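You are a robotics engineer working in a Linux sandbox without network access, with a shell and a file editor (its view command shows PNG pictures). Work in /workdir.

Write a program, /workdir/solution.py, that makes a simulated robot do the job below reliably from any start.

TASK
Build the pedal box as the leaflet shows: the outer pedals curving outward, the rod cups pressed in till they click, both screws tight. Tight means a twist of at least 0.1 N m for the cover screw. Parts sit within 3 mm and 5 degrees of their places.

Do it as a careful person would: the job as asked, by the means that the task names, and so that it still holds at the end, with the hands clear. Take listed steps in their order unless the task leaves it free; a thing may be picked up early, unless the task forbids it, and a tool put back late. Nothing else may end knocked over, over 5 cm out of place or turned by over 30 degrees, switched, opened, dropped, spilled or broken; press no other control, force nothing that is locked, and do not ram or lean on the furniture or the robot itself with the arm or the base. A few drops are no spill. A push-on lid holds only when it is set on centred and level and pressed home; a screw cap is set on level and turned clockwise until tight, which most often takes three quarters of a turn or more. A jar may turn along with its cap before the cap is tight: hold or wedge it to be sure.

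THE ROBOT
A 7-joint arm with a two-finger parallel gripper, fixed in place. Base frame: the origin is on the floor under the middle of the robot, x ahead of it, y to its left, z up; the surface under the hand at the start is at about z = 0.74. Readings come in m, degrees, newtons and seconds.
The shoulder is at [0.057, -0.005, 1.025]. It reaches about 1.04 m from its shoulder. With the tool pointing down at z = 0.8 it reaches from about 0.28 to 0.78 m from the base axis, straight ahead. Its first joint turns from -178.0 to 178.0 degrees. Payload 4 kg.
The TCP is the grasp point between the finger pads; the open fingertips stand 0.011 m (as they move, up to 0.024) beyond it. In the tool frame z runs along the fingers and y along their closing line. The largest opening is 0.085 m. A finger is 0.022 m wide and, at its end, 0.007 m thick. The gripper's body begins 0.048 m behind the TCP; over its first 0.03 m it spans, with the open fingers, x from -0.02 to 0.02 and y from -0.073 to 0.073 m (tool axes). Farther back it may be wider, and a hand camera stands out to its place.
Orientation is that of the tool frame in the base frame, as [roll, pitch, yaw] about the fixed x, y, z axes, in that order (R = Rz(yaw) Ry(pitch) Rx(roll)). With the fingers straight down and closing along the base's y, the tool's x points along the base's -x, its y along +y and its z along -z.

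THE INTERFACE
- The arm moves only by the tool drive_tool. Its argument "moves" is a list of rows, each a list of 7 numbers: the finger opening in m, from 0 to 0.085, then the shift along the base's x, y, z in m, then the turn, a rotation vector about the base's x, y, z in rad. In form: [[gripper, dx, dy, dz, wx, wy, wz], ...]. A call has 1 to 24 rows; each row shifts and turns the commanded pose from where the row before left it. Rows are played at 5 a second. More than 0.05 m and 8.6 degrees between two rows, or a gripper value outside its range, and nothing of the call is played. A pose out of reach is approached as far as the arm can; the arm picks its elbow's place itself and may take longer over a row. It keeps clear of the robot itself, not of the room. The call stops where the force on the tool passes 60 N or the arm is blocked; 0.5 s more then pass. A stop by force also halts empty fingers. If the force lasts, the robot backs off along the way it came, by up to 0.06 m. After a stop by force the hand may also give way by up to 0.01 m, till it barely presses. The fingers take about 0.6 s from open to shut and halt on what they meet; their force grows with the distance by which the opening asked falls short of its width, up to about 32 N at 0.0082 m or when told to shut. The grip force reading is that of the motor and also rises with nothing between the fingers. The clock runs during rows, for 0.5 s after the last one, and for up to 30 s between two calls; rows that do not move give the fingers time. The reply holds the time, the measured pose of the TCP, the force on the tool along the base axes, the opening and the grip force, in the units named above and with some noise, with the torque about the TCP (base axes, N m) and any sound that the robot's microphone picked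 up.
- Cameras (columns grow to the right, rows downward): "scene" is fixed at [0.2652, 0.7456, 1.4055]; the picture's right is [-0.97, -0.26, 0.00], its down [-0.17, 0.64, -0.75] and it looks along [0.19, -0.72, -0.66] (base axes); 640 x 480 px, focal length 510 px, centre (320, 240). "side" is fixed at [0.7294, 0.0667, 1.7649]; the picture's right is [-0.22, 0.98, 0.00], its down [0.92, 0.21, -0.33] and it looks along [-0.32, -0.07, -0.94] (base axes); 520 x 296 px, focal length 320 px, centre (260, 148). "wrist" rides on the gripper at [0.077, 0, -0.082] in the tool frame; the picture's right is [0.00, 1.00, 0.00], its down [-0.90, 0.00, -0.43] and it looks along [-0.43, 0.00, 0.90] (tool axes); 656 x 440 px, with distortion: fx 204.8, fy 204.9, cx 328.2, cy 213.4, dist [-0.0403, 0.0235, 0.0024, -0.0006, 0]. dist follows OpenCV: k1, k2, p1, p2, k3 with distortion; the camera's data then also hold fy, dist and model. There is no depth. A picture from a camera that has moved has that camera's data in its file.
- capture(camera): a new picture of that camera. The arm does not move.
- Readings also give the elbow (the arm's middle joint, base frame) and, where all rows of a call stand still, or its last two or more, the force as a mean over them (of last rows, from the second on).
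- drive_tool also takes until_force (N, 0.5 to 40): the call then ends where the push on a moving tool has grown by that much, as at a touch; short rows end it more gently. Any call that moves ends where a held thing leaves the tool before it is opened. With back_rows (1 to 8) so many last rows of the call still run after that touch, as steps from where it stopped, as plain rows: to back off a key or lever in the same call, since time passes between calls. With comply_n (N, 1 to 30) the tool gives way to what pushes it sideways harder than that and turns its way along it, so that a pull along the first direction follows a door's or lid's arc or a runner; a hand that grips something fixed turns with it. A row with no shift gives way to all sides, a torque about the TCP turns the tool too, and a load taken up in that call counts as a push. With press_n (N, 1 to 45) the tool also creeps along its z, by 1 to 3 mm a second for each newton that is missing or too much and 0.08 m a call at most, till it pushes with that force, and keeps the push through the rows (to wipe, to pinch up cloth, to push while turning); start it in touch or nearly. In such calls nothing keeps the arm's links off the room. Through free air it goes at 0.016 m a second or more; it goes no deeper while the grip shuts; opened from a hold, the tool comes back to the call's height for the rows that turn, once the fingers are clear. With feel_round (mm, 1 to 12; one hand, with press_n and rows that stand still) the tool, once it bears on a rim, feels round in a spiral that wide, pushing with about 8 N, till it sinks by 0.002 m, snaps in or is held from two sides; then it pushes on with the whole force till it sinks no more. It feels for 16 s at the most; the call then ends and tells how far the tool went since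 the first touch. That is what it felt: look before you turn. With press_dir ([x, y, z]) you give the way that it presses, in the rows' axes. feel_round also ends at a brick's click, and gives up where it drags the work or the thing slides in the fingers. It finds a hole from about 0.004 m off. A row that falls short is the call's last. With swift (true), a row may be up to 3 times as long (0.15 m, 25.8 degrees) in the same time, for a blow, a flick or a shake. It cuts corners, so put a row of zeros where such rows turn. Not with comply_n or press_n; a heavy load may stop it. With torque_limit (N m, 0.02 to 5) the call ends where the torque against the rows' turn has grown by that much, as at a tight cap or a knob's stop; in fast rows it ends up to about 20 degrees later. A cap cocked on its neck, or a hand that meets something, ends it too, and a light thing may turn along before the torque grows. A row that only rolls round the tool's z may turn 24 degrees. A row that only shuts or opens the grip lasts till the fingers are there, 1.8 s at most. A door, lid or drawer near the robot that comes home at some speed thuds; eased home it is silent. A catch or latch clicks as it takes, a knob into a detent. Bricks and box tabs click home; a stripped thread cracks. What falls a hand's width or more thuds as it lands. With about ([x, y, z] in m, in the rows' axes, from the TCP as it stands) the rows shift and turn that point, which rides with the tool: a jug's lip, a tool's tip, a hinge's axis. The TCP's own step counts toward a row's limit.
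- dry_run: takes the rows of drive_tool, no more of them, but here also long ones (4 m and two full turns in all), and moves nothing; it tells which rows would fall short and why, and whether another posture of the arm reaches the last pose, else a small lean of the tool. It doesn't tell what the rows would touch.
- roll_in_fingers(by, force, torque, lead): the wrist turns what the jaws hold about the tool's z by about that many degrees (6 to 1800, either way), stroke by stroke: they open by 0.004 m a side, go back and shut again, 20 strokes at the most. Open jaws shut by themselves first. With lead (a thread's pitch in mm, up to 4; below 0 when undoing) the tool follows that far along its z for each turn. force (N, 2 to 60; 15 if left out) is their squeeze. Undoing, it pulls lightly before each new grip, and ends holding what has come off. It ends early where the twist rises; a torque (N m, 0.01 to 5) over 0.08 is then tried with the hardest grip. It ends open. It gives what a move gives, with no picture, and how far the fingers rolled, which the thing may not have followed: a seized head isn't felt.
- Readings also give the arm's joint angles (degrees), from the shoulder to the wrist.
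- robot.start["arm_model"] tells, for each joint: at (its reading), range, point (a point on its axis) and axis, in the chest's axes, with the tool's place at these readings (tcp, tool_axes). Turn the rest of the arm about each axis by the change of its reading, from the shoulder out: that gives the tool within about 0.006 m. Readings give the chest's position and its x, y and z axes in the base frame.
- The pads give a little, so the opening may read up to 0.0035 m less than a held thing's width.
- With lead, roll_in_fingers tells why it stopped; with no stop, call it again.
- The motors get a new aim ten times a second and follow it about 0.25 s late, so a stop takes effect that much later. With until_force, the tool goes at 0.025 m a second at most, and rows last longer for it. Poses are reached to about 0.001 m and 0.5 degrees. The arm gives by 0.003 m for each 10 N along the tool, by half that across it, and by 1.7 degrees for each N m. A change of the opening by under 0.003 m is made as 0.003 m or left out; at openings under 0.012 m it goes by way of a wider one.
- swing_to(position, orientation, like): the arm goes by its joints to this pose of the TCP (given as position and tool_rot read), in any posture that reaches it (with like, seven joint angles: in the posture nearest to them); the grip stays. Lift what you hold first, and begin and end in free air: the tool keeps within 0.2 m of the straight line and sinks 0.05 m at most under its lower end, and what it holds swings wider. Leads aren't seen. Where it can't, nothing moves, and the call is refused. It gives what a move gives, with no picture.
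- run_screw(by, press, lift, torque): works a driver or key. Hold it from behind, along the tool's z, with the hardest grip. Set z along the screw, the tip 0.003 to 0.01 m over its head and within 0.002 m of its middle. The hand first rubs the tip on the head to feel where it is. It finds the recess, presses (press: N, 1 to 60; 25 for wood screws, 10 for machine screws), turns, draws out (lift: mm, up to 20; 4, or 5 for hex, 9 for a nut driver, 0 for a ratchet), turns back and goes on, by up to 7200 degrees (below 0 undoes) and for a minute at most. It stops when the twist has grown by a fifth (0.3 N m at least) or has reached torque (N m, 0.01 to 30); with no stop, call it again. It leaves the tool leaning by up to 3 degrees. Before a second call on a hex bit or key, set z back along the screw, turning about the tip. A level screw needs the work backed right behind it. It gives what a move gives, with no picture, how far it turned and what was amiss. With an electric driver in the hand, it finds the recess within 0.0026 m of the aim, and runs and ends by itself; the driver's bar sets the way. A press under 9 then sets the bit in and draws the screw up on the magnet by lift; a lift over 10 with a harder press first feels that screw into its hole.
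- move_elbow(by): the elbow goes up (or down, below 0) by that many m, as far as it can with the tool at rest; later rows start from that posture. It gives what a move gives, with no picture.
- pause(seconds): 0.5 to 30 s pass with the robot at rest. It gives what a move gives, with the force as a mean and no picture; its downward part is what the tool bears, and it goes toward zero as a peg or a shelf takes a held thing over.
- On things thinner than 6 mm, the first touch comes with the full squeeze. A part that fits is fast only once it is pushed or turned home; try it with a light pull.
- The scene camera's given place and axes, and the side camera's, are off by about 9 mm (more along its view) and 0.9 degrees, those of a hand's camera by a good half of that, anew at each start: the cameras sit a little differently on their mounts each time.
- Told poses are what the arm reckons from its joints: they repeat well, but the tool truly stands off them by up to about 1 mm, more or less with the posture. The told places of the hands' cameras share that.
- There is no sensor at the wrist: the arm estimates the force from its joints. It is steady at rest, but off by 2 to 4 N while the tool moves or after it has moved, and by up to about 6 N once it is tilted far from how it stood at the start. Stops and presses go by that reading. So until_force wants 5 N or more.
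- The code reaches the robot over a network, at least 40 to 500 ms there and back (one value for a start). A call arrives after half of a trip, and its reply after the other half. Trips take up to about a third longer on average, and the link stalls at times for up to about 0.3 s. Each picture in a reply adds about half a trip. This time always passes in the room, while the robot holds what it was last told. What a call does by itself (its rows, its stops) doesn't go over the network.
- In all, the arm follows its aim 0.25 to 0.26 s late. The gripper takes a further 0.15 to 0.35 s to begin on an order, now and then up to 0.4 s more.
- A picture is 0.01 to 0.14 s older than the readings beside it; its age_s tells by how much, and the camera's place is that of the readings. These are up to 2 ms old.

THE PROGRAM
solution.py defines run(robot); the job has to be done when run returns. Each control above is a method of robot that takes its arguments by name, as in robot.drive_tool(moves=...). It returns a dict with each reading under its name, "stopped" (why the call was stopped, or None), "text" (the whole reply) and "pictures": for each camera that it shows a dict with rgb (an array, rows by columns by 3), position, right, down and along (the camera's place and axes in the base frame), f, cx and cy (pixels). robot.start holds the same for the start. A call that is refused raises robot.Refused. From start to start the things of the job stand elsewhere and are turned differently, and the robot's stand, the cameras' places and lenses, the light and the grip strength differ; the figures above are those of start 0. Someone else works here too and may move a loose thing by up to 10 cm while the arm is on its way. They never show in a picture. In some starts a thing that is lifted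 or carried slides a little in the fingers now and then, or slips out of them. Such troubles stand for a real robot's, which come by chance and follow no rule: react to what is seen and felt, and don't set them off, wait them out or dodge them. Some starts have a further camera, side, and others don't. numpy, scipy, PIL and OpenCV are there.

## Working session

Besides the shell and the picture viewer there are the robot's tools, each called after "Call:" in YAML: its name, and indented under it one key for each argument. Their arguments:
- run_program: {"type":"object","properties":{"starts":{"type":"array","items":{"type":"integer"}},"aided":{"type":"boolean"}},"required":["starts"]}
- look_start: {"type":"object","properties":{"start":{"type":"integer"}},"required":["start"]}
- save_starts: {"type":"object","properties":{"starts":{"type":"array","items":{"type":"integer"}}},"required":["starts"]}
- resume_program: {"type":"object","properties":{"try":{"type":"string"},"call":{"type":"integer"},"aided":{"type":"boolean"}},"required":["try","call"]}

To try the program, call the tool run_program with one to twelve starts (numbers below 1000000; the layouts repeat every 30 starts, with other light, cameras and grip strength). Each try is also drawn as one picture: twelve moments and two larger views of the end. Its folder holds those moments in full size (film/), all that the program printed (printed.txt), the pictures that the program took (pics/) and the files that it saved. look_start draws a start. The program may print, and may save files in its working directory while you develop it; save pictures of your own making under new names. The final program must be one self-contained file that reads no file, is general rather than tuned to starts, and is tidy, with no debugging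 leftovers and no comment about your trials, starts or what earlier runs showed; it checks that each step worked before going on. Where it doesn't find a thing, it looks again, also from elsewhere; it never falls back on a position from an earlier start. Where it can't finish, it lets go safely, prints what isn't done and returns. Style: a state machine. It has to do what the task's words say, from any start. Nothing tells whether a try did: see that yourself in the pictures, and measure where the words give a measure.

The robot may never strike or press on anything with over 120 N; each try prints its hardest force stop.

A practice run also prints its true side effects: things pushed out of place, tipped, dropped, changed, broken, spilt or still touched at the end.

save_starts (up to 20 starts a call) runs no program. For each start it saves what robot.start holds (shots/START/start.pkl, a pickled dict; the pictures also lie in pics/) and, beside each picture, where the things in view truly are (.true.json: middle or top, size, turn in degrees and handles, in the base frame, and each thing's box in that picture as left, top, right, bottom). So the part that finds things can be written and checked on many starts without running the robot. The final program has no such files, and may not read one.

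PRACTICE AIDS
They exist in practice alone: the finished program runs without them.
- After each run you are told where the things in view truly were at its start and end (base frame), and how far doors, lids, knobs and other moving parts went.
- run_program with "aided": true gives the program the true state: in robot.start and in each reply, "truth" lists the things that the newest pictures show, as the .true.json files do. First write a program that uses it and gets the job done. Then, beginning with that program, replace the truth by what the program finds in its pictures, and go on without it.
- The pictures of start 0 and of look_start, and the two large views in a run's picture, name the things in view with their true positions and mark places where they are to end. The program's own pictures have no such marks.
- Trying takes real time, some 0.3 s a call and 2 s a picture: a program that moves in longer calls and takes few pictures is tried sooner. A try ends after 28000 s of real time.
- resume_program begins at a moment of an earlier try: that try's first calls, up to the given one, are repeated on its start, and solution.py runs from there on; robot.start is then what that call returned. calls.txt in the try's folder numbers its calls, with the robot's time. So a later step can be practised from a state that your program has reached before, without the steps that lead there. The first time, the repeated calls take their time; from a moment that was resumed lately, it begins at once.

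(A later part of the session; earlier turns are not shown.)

```bash
cd /workdir/dev; cat m4_map.py m5_world.py
```

```text
# ---------------------------------------------------------------- finding things on the bench

FAMILY = {"black": "black", "grey": "black", "red": "red", "gold": "warm", "wood": "warm", "brown": "warm",
          "green": "green", "lime": "green"}
LAYERS = np.array([0.004, 0.014, 0.022, 0.055])
CELL = 0.002
LEAFLET_WIDTH, LEAFLET_SLOPE, TALLEST, TALLEST_IN_FRONT = 0.42, 2.0, 0.27, 0.11
CORNER = np.array(BENCH)[:, 0]


def lattice(low, high):
    return np.stack(np.meshgrid(*(np.arange(a, b + 1e-6, CELL) for a, b in zip(low, high)), indexing="ij"), axis=-1)


def some(points):
    return np.random.default_rng(0).permutation(points)[:150]


def gather(field, cells, offsets):
    """The mean of a field over the offsets from each cell."""
    pad = int(np.abs(offsets).max() / CELL) + 1
    padded = np.pad(field, pad)
    strides = np.array(padded.strides) // padded.itemsize
    return padded.ravel()[((cells + pad) @ strides)[:, None] + (offsets / CELL).round().astype(int) @ strides].mean(axis=1)


def relief(scene, cell):
    """Heights over the table of pairs of shape and pose, on the grid of the bench."""
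    heights = np.zeros(bench_grid(cell, 0).shape[:2], np.float32)
    for corners in sorted((apply(T, solid.corners) for shape, T in scene for solid in shape.solids), key=lambda c: c[:, 2].max()):
        outline = ((corners[:, :2] - CORNER)[:, ::-1] / cell * 16).round().astype(np.int32)
        cv2.fillConvexPoly(heights, cv2.convexHull(outline), corners[:, 2].max() - TABLE, shift=4)
    return heights


class Survey:
    """Many views of the bench laid over each other, leaving out what the things in `known` cover."""

    def __init__(self, views, known=()):
        self.views = views
        self.masks, self.layers = [], {}
        for view in views:
            covered = sum((view.outline(*thing) for thing in known), np.zeros(view.size, np.uint8))
            self.masks.append({name: mask * (cv2.dilate(covered, disc(2)) == 0) for name, mask in view.hues.items()})

    def shares(self, points, *families):
        """For each family of colours, the share of the views that see it at the points."""
        sums = 0
        for view, masks in zip(self.views, self.masks):
            rays, pixels = points - view.eye, view.project(points)
            steep = (rays[..., 2] ** 2 / (rays ** 2).sum(axis=-1)).astype(np.float32)
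            sums = sums + np.array([sample(masks[name], pixels) for name in ("lit", *families)]) * steep
        return sums[1:] / (sums[0] + 0.1)

    def layer(self, k, family):
        if k not in self.layers:
            self.layers[k] = dict(zip(self.masks[0], self.shares(bench_grid(CELL, TABLE + LAYERS[k]), *self.masks[0])))
        return self.layers[k][family]

    def flat_guesses(self, shape, rest, anchor, taken, count):
        """Poses on the table at which a shape's patches of colour match best; `anchor` is one of their families."""
        corners = apply(rest, shape.corners)
        grid = lattice((*corners.min(axis=0)[:2] - 0.012, 0), (*corners.max(axis=0)[:2] + 0.012, 0))[:, :, 0]
        depth, colour = (v.reshape(grid.shape[:2]) for v in trace([(shape, rest)], 50 * Z, unit(grid.reshape(-1, 3) - 50 * Z)))
        family = np.array([FAMILY.get(name, "") for name in COLOURS])[colour]
        layer = np.abs(np.maximum(50 - depth, 0)[..., None] - LAYERS).argmin(axis=-1)
        patches = []
        for k, name in itertools.product(range(len(LAYERS)), ("black", "warm", "green")):
            patch = (family == name) & (layer == k)
            inner = grid[ndimage.binary_erosion(patch)]
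            outer = grid[ndimage.binary_dilation(patch, iterations=4) & ~ndimage.binary_dilation(family == name)]
            if min(len(inner), len(outer)) > 40:
                patches.append((self.layer(k, name), some(inner), some(outer)))
                if name == anchor:
                    pivot = inner[np.linalg.norm(inner - inner.mean(axis=0), axis=1).argmin()]
                    cells = np.argwhere((self.layer(k, name) * ~taken)[::2, ::2] > 0.5) * 2
        yaws = np.arange(0, 360, 3)
        scores = np.array([np.mean([gather(field, cells, (inner - pivot) @ R.T) - gather(field, cells, (outer - pivot) @ R.T)
                                    for field, inner, outer in patches], axis=0) for R in (rot(Z, yaw)[:2] for yaw in yaws)])
        guesses = []
        while len(guesses) < count and scores.size and scores.max() > 0.15:
            i, j = np.unravel_index(scores.argmax(), scores.shape)
            guesses.append(flat_pose(*(CORNER + cells[j] * CELL), yaws[i]) @ pose(-pivot) @ rest)
            scores[:, np.linalg.norm(cells - cells[j], axis=1) * CELL < 0.045] = 0
        return guesses

    def spots(self, family, layers, taken, count):
        """Places of the clearest small blobs of a family of colours."""
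        fields = [self.layer(k, family) * ~taken for k in layers]
        score = np.max([cv2.GaussianBlur(f, (0, 0), 2) - 1.3 * cv2.GaussianBlur(f, (0, 0), 8) for f in fields], axis=0)
        cells = np.argwhere((score == cv2.dilate(score, disc(6))) & (score > 0.12))
        return CORNER + CELL * cells[np.argsort(-score[tuple(cells.T)])[:count]]

    def round_guesses(self, shape, family, place, pitches, heights):
        """Poses near a place at which a round shape best fills the room that the views leave for it, and how well."""
        body = lattice(shape.corners.min(axis=0) - 0.005, shape.corners.max(axis=0) + 0.005).reshape(-1, 3)
        gap = np.min([(body @ solid.planes[:, :3].T + solid.planes[:, 3]).max(axis=1) for solid in shape.solids], axis=0)
        inner, outer = some(body[gap < 0]) - shape.middle, some(body[(gap > 0.001) & (gap < 0.004)]) - shape.middle
        room = lattice((*place - 0.03, TABLE - 0.004), (*place + 0.03, TABLE + heights[1] + 0.018))
        field = self.shares(room, family)[0].clip(0, 1) ** 3 * (room[..., 2] > TABLE)
        cells = np.argwhere((np.linalg.norm(room[..., :2] - place, axis=-1) < 0.012)
                            & (room[..., 2] > TABLE + heights[0]) & (room[..., 2] < TABLE + heights[1]))
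        turns = [axis_pose((0, 0, 0), yaw, pitch)[:3, :3] for pitch in pitches for yaw in range(0, 360 if abs(pitch) < 90 else 1, 15)]
        scores = np.array([gather(field, cells, inner @ R.T) - gather(field, cells, outer @ R.T) for R in turns])
        guesses = []
        for i in np.argsort(-scores.max(axis=1)):
            if all(T[:3, 2] @ turns[i][:, 2] < 0.75 for T in guesses):
                guesses.append(pose(room[tuple(cells[scores[i].argmax()])] - turns[i] @ shape.middle, turns[i]))
        return guesses, scores.max()

    @cached_property
    def bare(self):
        """The cells at which the table's top shows."""
        return ndimage.binary_opening((self.layer(0, "table") > 0.3) & (self.layer(0, "pale") < 0.7))

    def beyond(self):
        """The cells short of the table's near edge."""
        first = cv2.morphologyEx(self.bare.astype(np.uint8), cv2.MORPH_OPEN, disc(10)).argmax(axis=0)
        columns = np.arange(len(first))
        run, rise, column, row = cv2.fitLine(np.c_[columns, first].astype(np.float32), cv2.DIST_WELSCH, 2, 0.01, 0.001)[:, 0]
        return np.arange(len(self.bare))[:, None] < row + 3 + (columns - column) * rise / run

    def clutter(self, taken, beyond):
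        """The cells at which something else stands besides what has the `taken` ones."""
        labels, _ = ndimage.label(~self.bare & ~beyond & ~taken)
        apart = ndimage.distance_transform_edt(~taken)
        clutter = np.zeros(taken.shape, np.uint8)
        for k, window in enumerate(ndimage.find_objects(labels), 1):
            cells = np.argwhere((labels[window] == k) & (apart[window] > 6)) + (window[0].start, window[1].start)
            if len(cells) > 30 and (np.ptp(cells, axis=0).max() > 18 or cells[:, 1].min() == 0) and apart[tuple(cells.T)].max() > 16:
                cv2.fillConvexPoly(clutter, cv2.convexHull(cells[:, ::-1]), 1)
        return clutter > 0

    def heights(self, clutter):
        """Upper bounds for the clutter's heights: it ends below the lines of sight that pass on to bare table."""
        heights = np.zeros(clutter.shape, np.float32)
        cells, bare = np.argwhere(clutter), (~clutter).astype(np.uint8)
        for z in np.arange(0.016, TALLEST + 0.01, 0.012):
            heights[tuple(cells.T)] = z
            points, sights = np.c_[CORNER + cells * CELL, np.full(len(cells), TABLE + z)], 0
            for view, masks in zip(self.views, self.masks):
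                if view.eye[2] > TABLE + z + 0.03:
                    landing = view.eye + (points - view.eye) * (view.eye[2] - TABLE) / (view.eye[2] - TABLE - z)
                    sights += sample(masks["table"], view.project(points)) * sample(bare, (landing[:, 1::-1] - CORNER[::-1]) / CELL)
            cells = cells[sights + np.zeros(len(cells)) < 0.9]
        return self.trim(heights)

    def leaflet(self):
        """The pose of the leaflet's front edge, the longest straight border beyond which the table is covered."""
        cells, half = np.argwhere(self.bare[:-1] & ~self.bare[1:]), LEAFLET_WIDTH / 2
        edge = np.c_[np.zeros(60), np.linspace(0.006 - half, half - 0.006, 60), np.zeros(60)]
        ends = np.array([(0.008, side * (half + off), 0) for side in (-1, 1) for off in (0.008, 0.014, 0.02)])
        covered, yaws = (~self.bare).astype(np.float32), np.arange(-25, 25.1, 0.5)
        scores = np.array([sum(weight * gather(covered, cells, points @ rot(Z, yaw)[:2].T) for weight, points in (
            (1, edge + 0.006 * X), (-1, edge - 0.002 * X), (0.3, np.r_[edge[:3], edge[-3:]] + 0.008 * X), (-0.3, ends))) for yaw in yaws])
        i, j = np.unravel_index(scores.argmax(), scores.shape)
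        return flat_pose(*(CORNER + cells[j] * CELL), yaws[i]) if scores.max() > 0.8 else None

    def trim(self, heights):
        """Cut the heights down to the leaflet, which leans back from its front edge, and in front of it."""
        front, grid = self.leaflet(), bench_grid(CELL, TABLE)
        if front is None:
            return heights
        local = apply(inv(front), grid)
        behind, beside = local[..., 0], np.abs(local[..., 1]) - LEAFLET_WIDTH / 2
        wedge = (beside < 0.008) * np.clip(0.014 + LEAFLET_SLOPE * behind, 0.004, TALLEST)
        heights = np.where((behind > -0.003) & (beside < 0.012 + 0.8 * np.minimum(behind, 0.14)), wedge, heights)
        return np.where(grid[..., 0] < front[0, 3], np.minimum(heights, TALLEST_IN_FRONT), heights).astype(np.float32)


# ---------------------------------------------------------------- the things and where they are

class Kind:
    """A sort of thing. The pads close along `across`, or across the z axis of a round thing, on two of its `contacts`,
    and then read within `reading`; in its seat they stay over its `floor` (all in mm). It lies on a table at `rest`."""

    def __init__(self, name, shape, family, width=0, reading=(0, 0), contacts=(), floor=-999, across=None,
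                 rest=np.eye(4), leans=(0,), rolls=(0,)):
        self.name, self.shape, self.family = name, shape, family
        self.width, self.reading, self.contacts, self.floor = (np.array(v) / 1000 for v in (width, reading, contacts, floor))
        self.across, self.rest, self.leans, self.rolls = across, rest, leans, rolls
        self.round = across is None


def on_axis(*heights):
    return [(0, 0, z) for z in heights]


LEANS = (0, -10, 10, -20, 20, -35, 35, -45, 45, -55)
ROLLS = (0, -6, 6, -12, 12, -17, 17)
BOX = Kind("box", box_shape(), "green", across=X)
BLOCK = Kind("parts block", Shape(block((-105, 105), (-18, 18), (0.5, 22), "wood")), "warm", across=Y)
COVER = Kind("cover", cover_shape(), "warm", 29, (25, 32), [(-6, 0, 36), (6, 0, 36)], 28, Y)
PEDALS = [Kind(name, pedal_shape(bend), "warm", 18, (15, 20.5), [(0, y, 8) for y in (-45, -33)], 2.5, X, rolls=ROLLS[:5])
          for name, bend in (("soft pedal", -1), ("middle pedal", 0), ("sustain pedal", 1))]
DRIVER = Kind("screwdriver", driver_shape(), "green", 34, (28, 37), on_axis(148, 160),
              rest=axis_pose((0, 0, 0.0066), 0, 3.2), leans=(-56, -52, -46, -25, 0, 20), rolls=(0, -10, 10, -18, 18, -26, 26))
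FELT = Kind("felt", Shape(lathe(((0, 11), (18, 11)), "red")), "red", 22, (13, 23.5), on_axis(14, 16), 10.5,
            rest=axis_pose((0, 0, 0), 0, 90), leans=LEANS)
CUP = Kind("rod cup", cup_shape(), "black", 18, (9, 20), on_axis(1.5, 4, 6.5, 9, 11.5, 14), 1.0,
           rest=axis_pose((0, 0, 0.009), 0, 0), leans=LEANS, rolls=ROLLS)
SCREW = Kind("screw", screw_shape(), "steel", 10.5, (8, 12), on_axis(1.2, 1.4), -9,
             rest=axis_pose((0, 0, 0.0052), 0, 8), leans=LEANS, rolls=ROLLS[:3])
LARGE = [BOX, COVER, BLOCK, DRIVER, *PEDALS]
PARTS = [FELT, CUP, SCREW, COVER, *PEDALS]
COUNTS = {**dict.fromkeys(LARGE, 1), FELT: 3, CUP: 3, SCREW: 2}
LEAST_SCORE = 0.33
LOOSE_POSES = {FELT: ((90, 0), (0.007, 0.013)), CUP: (range(-90, 91, 30), (0.007, 0.026)), SCREW: ((8,), (0.003, 0.005))}

FELT_SEATS = [pose((x / 1000, -0.025, 0.010)) for x in LANES]
PEDAL_SEATS = [pose((x / 1000, 0.0175, 0.028)) for x in LANES]
CUP_SEAT = pose((0, 0.058, 0.015))
COVER_SEAT = pose((0, 0, 0.056))
SCREW_SEATS = [pose((x, 0, 0.015)) for x in (-0.116, 0.116)]


class Thing:
    """One thing. Once it is built in, it rides on its `base` at the `seat`."""

    def __init__(self, kind, T):
        self.kind, self.shape = kind, kind.shape
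        self.base, self.seat, self.own = None, None, T
        self.run_down = self.tight = False

    @property
    def T(self):
        return self.base.T @ self.own if self.base else self.own

    @T.setter
    def T(self, T):
        self.own = inv(self.base.T) @ T if self.base else T

    @property
    def middle(self):
        return apply(self.T, self.shape.middle)

    def build_in(self, base, seat, T):
        self.base, self.seat = base, seat
        self.T = T


class World:
    """What is on the bench."""

    def __init__(self):
        self.things, self.homes = [], {}
        self.clutter, self.beyond = np.zeros((1, 1), np.float32), None

    def all(self, *kinds):
        return [thing for thing in self.things if thing.kind in kinds]

    def one(self, kind):
        if not self.all(kind):
            raise Trouble(f"the {kind.name} is not to be seen")
        return self.all(kind)[0]

    def loose(self, *kinds):
        return [thing for thing in self.all(*kinds) if not thing.base]

    def seated(self, base, seat):
        return next((thing for thing in self.things if thing.base is base and thing.seat is seat), None)

    def missing(self):
        return [kind.name for kind, count in COUNTS.items() if len(self.all(kind)) < count]

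    def scene(self, *without, near=None):
        return [(thing.shape, thing.T) for thing in self.things if thing not in without
                and (near is None or np.linalg.norm(thing.middle - near.middle) < thing.shape.radius + near.shape.radius + 0.06)]

    def footprint(self, margin, *without):
        return cv2.dilate(relief(self.scene(*without), CELL), disc(margin)) > 0

    def within(self, cells, *kinds):
        """The loose things of some kinds that reach into a set of cells."""
        return [thing for thing in self.loose(*kinds) if relief([(thing.shape, thing.T)], CELL)[cells].any()]

    def around(self, thing, margin, *kinds):
        """The other loose things of some kinds that come within so many cells of a thing."""
        cells = cv2.dilate(relief([(thing.shape, thing.T)], CELL), disc(margin)) > 0
        return [other for other in self.within(cells, *kinds) if other is not thing]

    def riders(self, thing, *without):
        """What is built into a thing, or into those."""
        direct = [other for other in self.things if other.base is thing and other not in without]
        return direct + [rider for other in direct for rider in self.riders(other, *without)]

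    def match(self, thing, views, T, slack=FLAT, without=(), reaches=(6, 3, 2)):
        """The pose near T at which a thing and its riders fit the views, and how well."""
        riders = self.riders(thing, *without)
        return fit(views, thing.shape, T, slack, self.scene(thing, *riders, *without, near=Thing(thing.kind, T)),
                   reaches=reaches, riders=[(rider.shape, inv(thing.T) @ rider.T) for rider in riders if rider.kind in LARGE])

    def refit(self, thing, views, slack=FLAT, least=0.4, without=()):
        """Correct a thing's pose by the views, if they show it there."""
        T, support = self.match(thing, views, thing.T, slack, without)
        if (support or 0) < least - 0.12 * (thing.kind in (BOX, BLOCK)):
            return False
        thing.T = T
        return True

    def find_large(self, views, least):
        """Keep the large things that are where they were, and search for the others."""
        survey = Survey(views)
        for thing in self.loose(*LARGE):
            if not self.refit(thing, nearest(views, thing.T, 8), least=least + 0.04):
                if thing.kind is BOX:
                    self.follow_box(survey)
                else:
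                    self.things.remove(thing)
        for kinds in ([BOX], [COVER], [BLOCK], [DRIVER], PEDALS):
            found = [pair for kind in kinds if not self.all(kind) for pair in self.search(survey, Thing(kind, np.eye(4)))]
            for support, thing in sorted(found, key=lambda pair: -pair[0]):
                if support > least - 0.15 * (thing.kind in (BOX, BLOCK)) and not self.all(thing.kind) and all(
                        np.linalg.norm(thing.middle - other.middle) > 0.03 for other in self.all(*kinds)):
                    self.things.append(thing)

    def search(self, survey, thing, anchor=None):
        """Pairs of a support and a Thing, for the places on the table where a large thing, or its rider `anchor`, may be."""
        anchor, found = anchor or thing, []
        offset, taken = inv(thing.T) @ anchor.T, self.footprint(2, thing, *self.riders(thing))
        rest = thing.kind.rest @ offset
        for T in survey.flat_guesses(anchor.shape, rest, anchor.kind.family, taken, 5):
            T, support = self.match(thing, nearest(survey.views, T, 8), T @ inv(offset), reaches=(8, 4, 2))
            found.append((support or 0, Thing(thing.kind, T)))
        return found

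    def follow_box(self, survey):
        """Find the box again, with all that is built into it."""
        box = self.one(BOX)
        found = [pair for anchor in (box, *self.riders(box)) if anchor.kind in LARGE for pair in self.search(survey, box, anchor)]
        if found:
            box.T = max(found, key=lambda pair: pair[0])[1].T

    def explain(self, survey, kind, place, *hints, without=()):
        """The pose of a small kind that best explains what is seen near a place, with a score for it."""
        guesses, fill = survey.round_guesses(kind.shape, kind.family, place, *LOOSE_POSES[kind])
        views = nearest(survey.views, guesses[0], 6)
        others, found = self.scene(*without, near=Thing(kind, guesses[0])), [(0, guesses[0])]
        for T in [*hints, *guesses[:4 if kind is SCREW else 9]] if fill > 0.3 else ():
            T, support = fit(views, kind.shape, *((T, TUMBLED) if kind is CUP else (resting(kind, T), FLAT)), others, reaches=(3, 2, 2))
            found.append(((support or 0) * fill * (1.3 if kind is FELT and T[2, 2] > 0.9 else 1), T))
        score, T = max(found, key=lambda pair: pair[0])
        for pitch in (0, -90) if kind is CUP and score else ():
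            R = axis_pose((0, 0, 0), heading(T[:3, 2]), pitch)[:3, :3]
            rest = resting(kind, pose(apply(T, kind.shape.middle) - R @ kind.shape.middle, R))
            if np.linalg.norm((rest - T) @ [*kind.shape.middle, 1]) < 0.003 and rest[:3, 2] @ T[:3, 2] > 0.98:
                T = fit(views, kind.shape, rest, FLAT, others, reaches=(3, 2))[0]
        return score, T

    def confirm(self, thing, views):
        """Correct a loose thing's pose by close views; tells whether it is there."""
        if thing.kind in LARGE:
            return self.refit(thing, views)
        survey = Survey(views, self.scene(thing, *self.loose(*PEDALS), near=thing))
        score, T = self.explain(survey, thing.kind, thing.middle[:2], thing.T, without=[thing])
        if score > LEAST_SCORE:
            thing.T = T
        return score > LEAST_SCORE

    def find_small(self, survey, kind, taken):
        """Search for the loose things of a small kind."""
        wanted = COUNTS[kind] - len(self.all(kind))
        places = survey.spots(kind.family, (0,) if kind is SCREW else (1, 2), taken | self.beyond, wanted + 5) if wanted else ()
        for score, T in sorted((self.explain(survey, kind, place) for place in places), key=lambda pair: -pair[0]):
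            thing = Thing(kind, T)
            if DEBUG is not None: DEBUG.append((kind.name, score, thing.middle))
            if score > LEAST_SCORE and len(self.all(kind)) < COUNTS[kind] and all(
                    np.linalg.norm(thing.middle - other.middle) > 0.012 for other in self.all(kind)):
                self.things.append(thing)

    def take_stock(self, views):
        """Find all that is loose anew, and the clutter."""
        if views[0].camera.hue is None:
            tune_camera(views)
        self.things = [thing for thing in self.things if thing.base or thing.kind in LARGE]
        self.find_large(views, 0.5)
        survey = Survey(views, self.scene(*self.loose(*PEDALS)))
        self.beyond = survey.beyond()
        for kind in (FELT, CUP):
            self.find_small(survey, kind, self.footprint(1, *self.all(*PEDALS)))
        survey = Survey(views, self.scene())
        cluttered = survey.clutter(self.footprint(2), self.beyond)
        self.clutter = survey.heights(cluttered)
        self.find_small(survey, SCREW, self.footprint(2) | ndimage.binary_dilation(cluttered, disc(2)))


DEBUG = None


def tune_camera(views):
    """Learn how the camera sees the table's colour, and how it sits on its mount."""
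    camera = views[0].camera
    colours = np.concatenate([view.bench_colours() for view in views])
    camera.hue = densest(np.log(colours / colours[:, 1:2]), 0.02)
    for least in (0.3, 0.45):
        rough = World()
        rough.find_large(views, least)
        calibrate(camera, views, [(thing.shape, thing.T) for thing in (rough.one(BOX), *rough.all(COVER, *PEDALS))])


def resting(kind, T):
    """A round thing's pose, set down so that it just touches the table."""
    return shifted(T, (TABLE - apply(T, kind.shape.corners)[:, 2].min()) * Z)
```

```bash
cd /workdir/dev; cat m6_plan.py m7_arm.py
```

```text
# ---------------------------------------------------------------- planning

MARGINS = (0, 2, 4, 8, 14)
CRAMPING = (math.inf, 14, 5, 2, 0.6, 0)
CRUISE = 0.075
FLATTEST = -0.55
TIP_GAP = 0.0007
RELEASE = 0.005
GAPS = ((0.005, 0), (0.0025, 1.5))
SLANT_PRICE = 7
NOTCH, QUARTER, LONGEST_STROKE = 10, 9, 11
OVER_BOX = pose((0, 0, 0.14))


@lru_cache(maxsize=None)
def hand_points(opening_mm):
    return hand_shape(opening_mm).cloud(lambda p: 0.0025 if p[2] > -0.02 else 0.005 if p[2] > -0.09 else 0.014)


class Room:
    """Heights of the clutter and of a scene, widened by each of the MARGINS (mm)."""

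    def __init__(self, scene, clutter):
        heights = relief(scene, 0.001)
        heights = np.maximum(heights, cv2.resize(clutter, heights.shape[::-1], interpolation=cv2.INTER_NEAREST))
        widened = [cv2.dilate(heights, disc(margin)) for margin in MARGINS]
        self.levels = np.stack([h + (h > 0) * np.float32(margin / 3000) for h, margin in zip(widened, MARGINS)], axis=-1)

    def gaps(self, points):
        """How far points are above what lies under them, for each margin."""
        cells = np.clip(((points[..., :2] - CORNER) * 1000 + 0.5).astype(int), 0, np.array(self.levels.shape[:2]) - 1)
        return points[..., 2:] - TABLE - self.levels[cells[..., 0], cells[..., 1]]

    def rise(self, points):
        """How far points have to rise to travel freely."""
        return max(TABLE + CRUISE - points[:, 2].min(), 0.012 - self.gaps(points)[:, -1].min())

    def cramping(self, T, opening):
        """A price for how near the hand comes to anything; its body has to keep farther off than its fingers."""
        points = hand_points(round(opening * 1000))
        gaps, fingers = self.gaps(apply(T, points)), points[:, 2] > -0.06
        clear = (gaps[fingers].min(axis=0) > 0).sum(), (gaps[~fingers].min(axis=0) > 0.004).sum()
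        return CRAMPING[max(0, min(clear[0], clear[1] - (clear[1] < len(MARGINS))))]

    def above(self, T, points):
        """The pose straight over T from which the tool's `points` travel freely."""
        return shifted(T, max(0, self.rise(apply(T, points))) * Z)


@dataclass
class Goal:
    """A pose for a thing, the lowest that the fingertips may come there, and a price."""
    T: np.ndarray
    floor: float
    price: float = 0


@dataclass
class Grip:
    """Tool axes to close on a thing with, its pose and width in the pads, the points they should cover, and a price."""
    R: np.ndarray
    held: np.ndarray
    width: float
    contacts: np.ndarray
    price: float


@dataclass
class Move:
    """A way to carry a thing: the tool's pose and opening to take it, its pose in the tool, and where it goes."""
    thing: Thing
    grip: Grip
    grasp: np.ndarray
    opening: float
    hold: np.ndarray
    goal: np.ndarray
    goals: list
    taking: float
    cost: float

    @property
    def reading(self):
        """The range of openings at which the fingers hold the thing."""
        return self.thing.kind.reading if self.grip.width == self.thing.kind.width else (0.003, self.grip.width + 0.002)


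def seat_goals(kind, T):
    """The poses in which a thing fills the seat T."""
    return [Goal(T @ pose(R=rot(Z, yaw)), T[2, 3] + kind.floor) for yaw in range(0, 360, 15 if kind.round else 180 if kind is COVER else 360)]


def lying_goals(T, price=0):
    """A pose on the table, and its twin for a round thing that lies on its other side."""
    return [Goal(T @ pose(R=rot(Z, spin)), TABLE + TIP_GAP / 2, price) for spin in (0, 180)]


def feet_zone(box, margin):
    """The cells under the feet of the fitted pedals."""
    local = apply(inv(box.T), bench_grid(CELL, TABLE))
    return (np.abs(local[..., 0]) < 0.1 + margin) & (local[..., 1] < 0) & (local[..., 1] > -0.15 - margin)


class Planner:
    """Finds ways to take one thing and to set it down."""

    def __init__(self, world, arm, thing):
        self.world, self.arm, self.thing, self.kind = world, arm, thing, thing.kind
        self.room = Room(world.scene(thing), world.clutter)

    def strain(self, T, *openings):
        """A price for having the hand at T."""
        posture = T[2, 2] < FLATTEST and self.arm.posture(shifted(T, CRUISE * Z), T)
        return posture[0] + max(self.room.cramping(T, opening) for opening in openings) if posture else math.inf

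    def square_grips(self, T):
        """Grips that close squarely on the thing at T."""
        kind, rolls = self.kind, self.kind.rolls
        if not kind.round:
            yaws = heading(T[:3, :3] @ kind.across) + np.array([-90, 90])
        elif abs(T[2, 2]) > 0.9:
            yaws, rolls = range(0, 360, 15), [0]
        else:
            yaws = heading(T[:3, 2]) + np.array([0, 180])
        for roll, yaw in itertools.product(rolls, yaws):
            tilt = rot(level(yaw), roll)
            held = self.squared(T, tilt @ level(yaw + 90))
            for lean in kind.leans:
                yield Grip(tilt @ hand_axes(yaw, lean), held, kind.width, apply(held, kind.contacts), abs(roll) / 2)

    def slanted_grips(self, T):
        """Grips from any other side on a small lying thing, which may turn in them; they only serve to shift it."""
        held, shape = self.squared(T, level(heading(T[:3, 2]) + 90)), self.kind.shape
        body, corners = apply(held, shape.solids[0].corners), apply(held, shape.corners)
        for yaw in heading(T[:3, 2]) + np.setdiff1d(np.arange(15, 360, 15), [180]):
            closing = level(yaw + 90)
            contacts = np.array([body[reach > reach.max() - 0.001].mean(axis=0) for reach in (body @ closing, -body @ closing)])
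            width = 2 * np.abs((corners - contacts.mean(axis=0)) @ closing).max()
            for lean in self.kind.leans:
                yield Grip(hand_axes(yaw, lean), held, width, contacts, SLANT_PRICE + 200 * (width - self.kind.width))

    def squared(self, T, closing):
        """The thing's pose once pads that close along `closing` have lined it up."""
        if self.kind.round:
            x = unit(np.cross(closing, T[:3, 2]))
            R = np.array([x, closing, np.cross(x, closing)]).T
        else:
            across = T[:3, :3] @ self.kind.across
            R = Rotation.from_rotvec(np.cross(across, closing * np.sign(across @ closing))).as_matrix() @ T[:3, :3]
        middle = self.kind.contacts.mean(axis=0)
        return pose(apply(T, middle) - R @ middle, R)

    def seat_pads(self, grip, opening, goal):
        """Where the TCP should be for the pads to cover two of the contacts best; and a price."""
        R, tip, middle = grip.R, fingertip(self.kind.width), grip.contacts.mean(axis=0)
        x, z = (v.ravel() for v in np.meshgrid(np.arange(-0.014, 0.0141, 0.001), np.arange(tip - 0.02, tip + 0.003, 0.0005)))
        places, local = middle - np.outer(x, R[:, 0]) - np.outer(z, R[:, 2]), (grip.contacts - middle) @ R
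        depth = np.sort(np.minimum(0.011 - np.abs(local[:, :1] + x), tip - z - local[:, 2:]), axis=0)[-2]
        tips = np.array([(u, side * (opening / 2 + v), tip) for u in (-0.011, 0, 0.011) for v in (0, 0.0075) for side in (-1, 1)]) @ R.T
        up = (goal.T @ inv(grip.held))[2]
        fair = (depth > 0.0012) & (places[:, 2] + tips[:, 2].min() > TABLE + TIP_GAP)
        fair &= places @ up[:3] + up[3] + (tips @ up[:3]).min() > goal.floor
        if not fair.any():
            return middle, math.inf
        price = (np.maximum(0, 0.006 - depth) ** 2 * 1.2e5 + np.abs(x) * 20 + (tip - z) * 10)[fair]
        clear = (self.room.gaps(places[fair] + tips[:, None]) > TIP_GAP).all(axis=0).sum(axis=1)
        k = np.argmin(price + np.array(CRAMPING)[clear])
        return places[fair][k], price[k] if clear[k] else math.inf

    def best(self, T, goals, ends=None):
        """The cheapest Move from T to one of the goals, or None. A dict of `ends` is shared by quick searches, which
        try plain grips only."""
        if not goals:
            return None
        quick, best, least = ends is not None, None, math.inf
        ends, ups, grips = ends if quick else {}, np.array([goal.T[2, :3] for goal in goals]), self.square_grips(T)
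        if self.kind not in LARGE and abs(T[2, 2]) < 0.9 and abs(ups[0, 2]) < 0.9:
            grips = itertools.chain(grips, self.slanted_grips(T))
        for grip, (gap, fee) in itertools.product(grips, GAPS):
            price, opening, slopes = grip.price + fee, grip.width + 2 * gap, ups @ grip.held[:3, :3].T @ grip.R[:, 2]
            if price >= least or quick and price or slopes.min() > FLATTEST:
                continue
            place, shallow = self.seat_pads(grip, opening, goals[slopes.argmin()])
            grasp, taking = pose(place, grip.R), price + shallow
            if taking >= least or (taking := taking + self.strain(grasp, opening, self.kind.width)) >= least:
                continue
            hold = inv(grasp) @ grip.held
            key = (hold.round(3) + 0).tobytes()
            if key not in ends:
                ends[key] = self.end(hold, grip.width, goals)
            placing, goal = ends[key]
            if taking + placing < least:
                least = taking + placing
                best = Move(self.thing, grip, grasp, opening, hold, goal, goals, taking, least)
        return best

    def end(self, hold, width, goals):
        """The cheapest of the goals' poses for a thing that is held so, with its price."""
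        least, choice = math.inf, None
        for goal in sorted(goals, key=lambda goal: goal.price):
            tool = goal.T @ inv(hold)
            price = goal.price + 3 * max(0, tool[2, 2] + 0.95) + 10 * max(0, tool[2, 2] + 0.8) * (tool[2, 0] < 0)
            if price < least and (price := price + self.strain(tool, width + RELEASE, self.kind.width)) < least:
                least, choice = price, goal.T
        if self.kind is DRIVER and choice is not None and choice[2, 2] > 0.9:
            least += sum(self.strokes(screw.T[:3, 3], hold)[1] for screw in self.world.all(SCREW))
        return least, choice

    def strokes(self, tip, hold):
        """Two clockwise turns of the upright driver, each as its first axes, the posture there and its degrees; and a
        price. The arm makes them with joints to spare, and between them they pass every angle of a cross recess."""
        kinematics, turns = self.arm.kinematics, [rot(Z, -yaw) for yaw in range(0, 360, NOTCH)]
        q = np.zeros((len(turns), 6, 7))
        for row, R in zip(q, turns):
            tool = pose(tip, R) @ inv(hold)
            postures = kinematics.postures(tool, np.radians([-12, 0, 12]))
            if postures is not None and self.room.cramping(tool, self.kind.width) < CRAMPING[2]:
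                row[:] = postures
        spare = np.minimum(kinematics.spare(q), np.abs(q[..., 5]) - 22).reshape(-1, 2, 3).min(axis=2)
        q = q[:, [1, 4]]
        spare = np.minimum(spare, np.roll(spare, -1, axis=0)) * (np.abs(q - np.roll(q, -1, axis=0)).max(axis=2) < 40)
        runs = []
        for k, side in np.ndindex(spare.shape):
            ahead = np.roll(spare[:, side], -k)[:LONGEST_STROKE]
            length = int(np.cumprod(ahead > 6).sum())
            runs.append((length + ahead[:length].min(initial=30) / 40, {(k + i) % QUARTER for i in range(length)},
                         (turns[k], q[k, side], length * NOTCH)))
        first = max(runs, key=lambda run: run[0])
        second = max(runs, key=lambda run: run[0] + 10 * len(run[1] - first[1]))
        return [first[2], second[2]], (LONGEST_STROKE + 1 - first[0]) / 2 + 8 * (QUARTER - len(first[1] | second[1]))

    def sites(self):
        """Goals on the bare table, clear of the pedals' feet, from which the thing can go on to its seat."""
        world, kind = self.world, self.kind
        small = kind not in LARGE
        taken = world.footprint(0, self.thing) | (world.clutter > 0) | world.beyond | feet_zone(world.one(BOX), 0.01 * small)
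        rim = int(2 * kind.shape.radius / CELL) + 4
        space = ndimage.distance_transform_edt(np.pad(~taken, rim)) * CELL
        outline = apply(kind.rest, kind.shape.cloud(lambda _: 0.012))[:, :2]
        outline = np.unique((outline / 0.008).round(), axis=0) * 0.008
        cells = np.argwhere(~taken[::4, ::4]) * 4
        places = CORNER + cells * CELL
        penalty = 0.03 * np.linalg.norm(places - self.thing.T[:2, 3], axis=1) + 0.3 * np.maximum(0, np.linalg.norm(places, axis=1) - 0.7)
        goals = []
        for yaw in range(0, 360, 20 if small else 10):
            offsets = (outline @ rot(Z, yaw)[:2, :2].T / CELL).round().astype(int) + rim
            gaps = space[cells[:, :1] + offsets[:, 0], cells[:, 1:] + offsets[:, 1]].min(axis=1)
            scores = np.where(gaps > 0.007, np.minimum(gaps, 0.04 if small else 0.025) - penalty, -np.inf)
            for _ in range(4):
                k = scores.argmax()
                if np.isfinite(scores[k]):
                    goals.append(lying_goals(flat_pose(*places[k], yaw) @ kind.rest, 100 * (0.04 - scores[k]))[0])
                    scores[np.linalg.norm(places - places[k], axis=1) < 0.07] = -np.inf
        if kind not in (CUP, SCREW, DRIVER):
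            return goals
        seats, ends = seat_goals(kind, world.one(BOX).T @ OVER_BOX), {}
        return [turned for goal in goals if (onward := self.best(goal.T, seats, ends))
                for turned in lying_goals(goal.T, goal.price + onward.cost)]


# ---------------------------------------------------------------- moving the arm

TIGHT = 0.35


class Arm:
    """The robot's moves and its latest readings."""

    def __init__(self, robot):
        self.robot, self.kinematics, self.camera = robot, Kinematics(robot.start), Camera()
        self.snaps = 0
        self.note(robot.start)
        self.grip = min(self.opening, 0.085)

    def note(self, reply):
        self.reply = reply
        self.snaps += "snap" in reply["text"]
        self.T = pose(reply["position"], Rotation.from_euler("xyz", reply["tool_rot"], degrees=True).as_matrix())
        self.joints, self.opening = np.array(reply["joint angles"]), reply["gripper_width"]

    def posture(self, *poses):
        return self.kinematics.best(self.joints, *poses)

    def look(self):
        self.note(self.robot.pause(seconds=0.5))
        return View(self.camera, self.robot.capture(camera="wrist")["pictures"]["wrist"], self.T, self.opening)

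    def drive(self, steps, **options):
        """Play rows of shifts and turns; tells whether all of them were played."""
        rows = [[self.grip, *map(float, step)] for step in steps]
        for k in range(0, len(rows), 24):
            self.note(self.robot.drive_tool(moves=rows[k:k + 24], **options))
            if self.reply["stopped"] or "out of reach" in self.reply["text"]:
                return False
        return True

    def move(self, T, step=0.025, **options):
        """Go straight to a pose; tells whether nothing stopped the tool."""
        way = np.r_[T[:3, 3] - self.T[:3, 3], turn_between(self.T, T)]
        count = math.ceil(max(np.linalg.norm(way[:3]) / step, np.linalg.norm(way[3:]) / 0.1, 1e-3))
        return self.drive([way / count] * count, **options)

    def settle(self, T):
        """Go carefully to a pose in free air, and trim what is left over."""
        for _ in range(3):
            way = np.linalg.norm(T[:3, 3] - self.T[:3, 3])
            if way < 0.0003 and np.linalg.norm(turn_between(self.T, T)) < 0.003:
                return
            if not (self.move(T, 0.005, until_force=9) if way > 0.002 else self.move(T)):
                raise Trouble(f"the hand was stopped short of its aim ({self.reply['stopped'] or 'out of reach'})")

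        self.grip = opening
        self.drive(np.zeros((2, 6)))

    def press(self, force):
        """Push straight down for a moment."""
        self.drive(np.zeros((8, 6)), press_n=force, press_dir=[0, 0, -1])

    def roll(self, degrees):
        """Roll what stands between the fingers clockwise; tells how far they rolled and whether that ended early."""
        self.note(self.robot.roll_in_fingers(by=degrees, force=15, torque=0.12, lead=0.3))
        return self.reply.get("fingers rolled", 0), bool(self.reply["stopped"])

    def twist(self, degrees, tip):
        """Press down and turn about the upright through a point; tells whether the twist rose to TIGHT."""
        self.press(12)
        self.drive([[0, 0, 0, 0, 0, math.radians(degrees) / 24]] * 24, about=(tip - self.T[:3, 3]).tolist(),
                   press_n=12, press_dir=[0, 0, -1], torque_limit=TIGHT)
        return "torque" in (self.reply["stopped"] or "")

    def swing(self, T, joints):
        angles = Rotation.from_matrix(T[:3, :3]).as_euler("xyz", degrees=True)
        try:
            self.note(self.robot.swing_to(position=T[:3, 3].tolist(), orientation=angles.tolist(), like=joints.tolist()))
        except self.robot.Refused:
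            self.move(T)
        if self.reply["stopped"] or np.linalg.norm(self.T[:3, 3] - T[:3, 3]) > 0.02:
            raise Trouble(f"the arm was stopped on its way ({self.reply['stopped'] or 'out of reach'})")

    def travel(self, T, joints, room, points):
        """Swing to a pose by the joints, raising the shoulder as far as it takes to keep `points` of the tool clear."""
        def route(lift, step):
            up = np.eye(7)[1] * lift
            corners = [self.joints, self.joints - up, joints - up, joints]
            return np.concatenate([np.linspace(a, b, math.ceil(np.abs(b - a).max() / step) + 1)[1:]
                                   for a, b in zip(corners, corners[1:])] + [[joints]])

        def shortfall(lift):
            _, _, places, axes = self.kinematics.forward(route(lift, 4))
            return max(room.rise(points @ R.T + place) for place, R in zip(places, axes))

        lift = next((lift for lift in (0, 4, 8, 14, 22, 32, 45) if shortfall(lift) < 0.009), None)
        if lift is None:
            raise Trouble("the arm has no clear way")
        stations = route(lift, 50)[:-2]
        for q, place, R in zip(stations, *self.kinematics.forward(stations)[2:]):
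            self.swing(pose(place, R), q)
        self.swing(T, joints)
```

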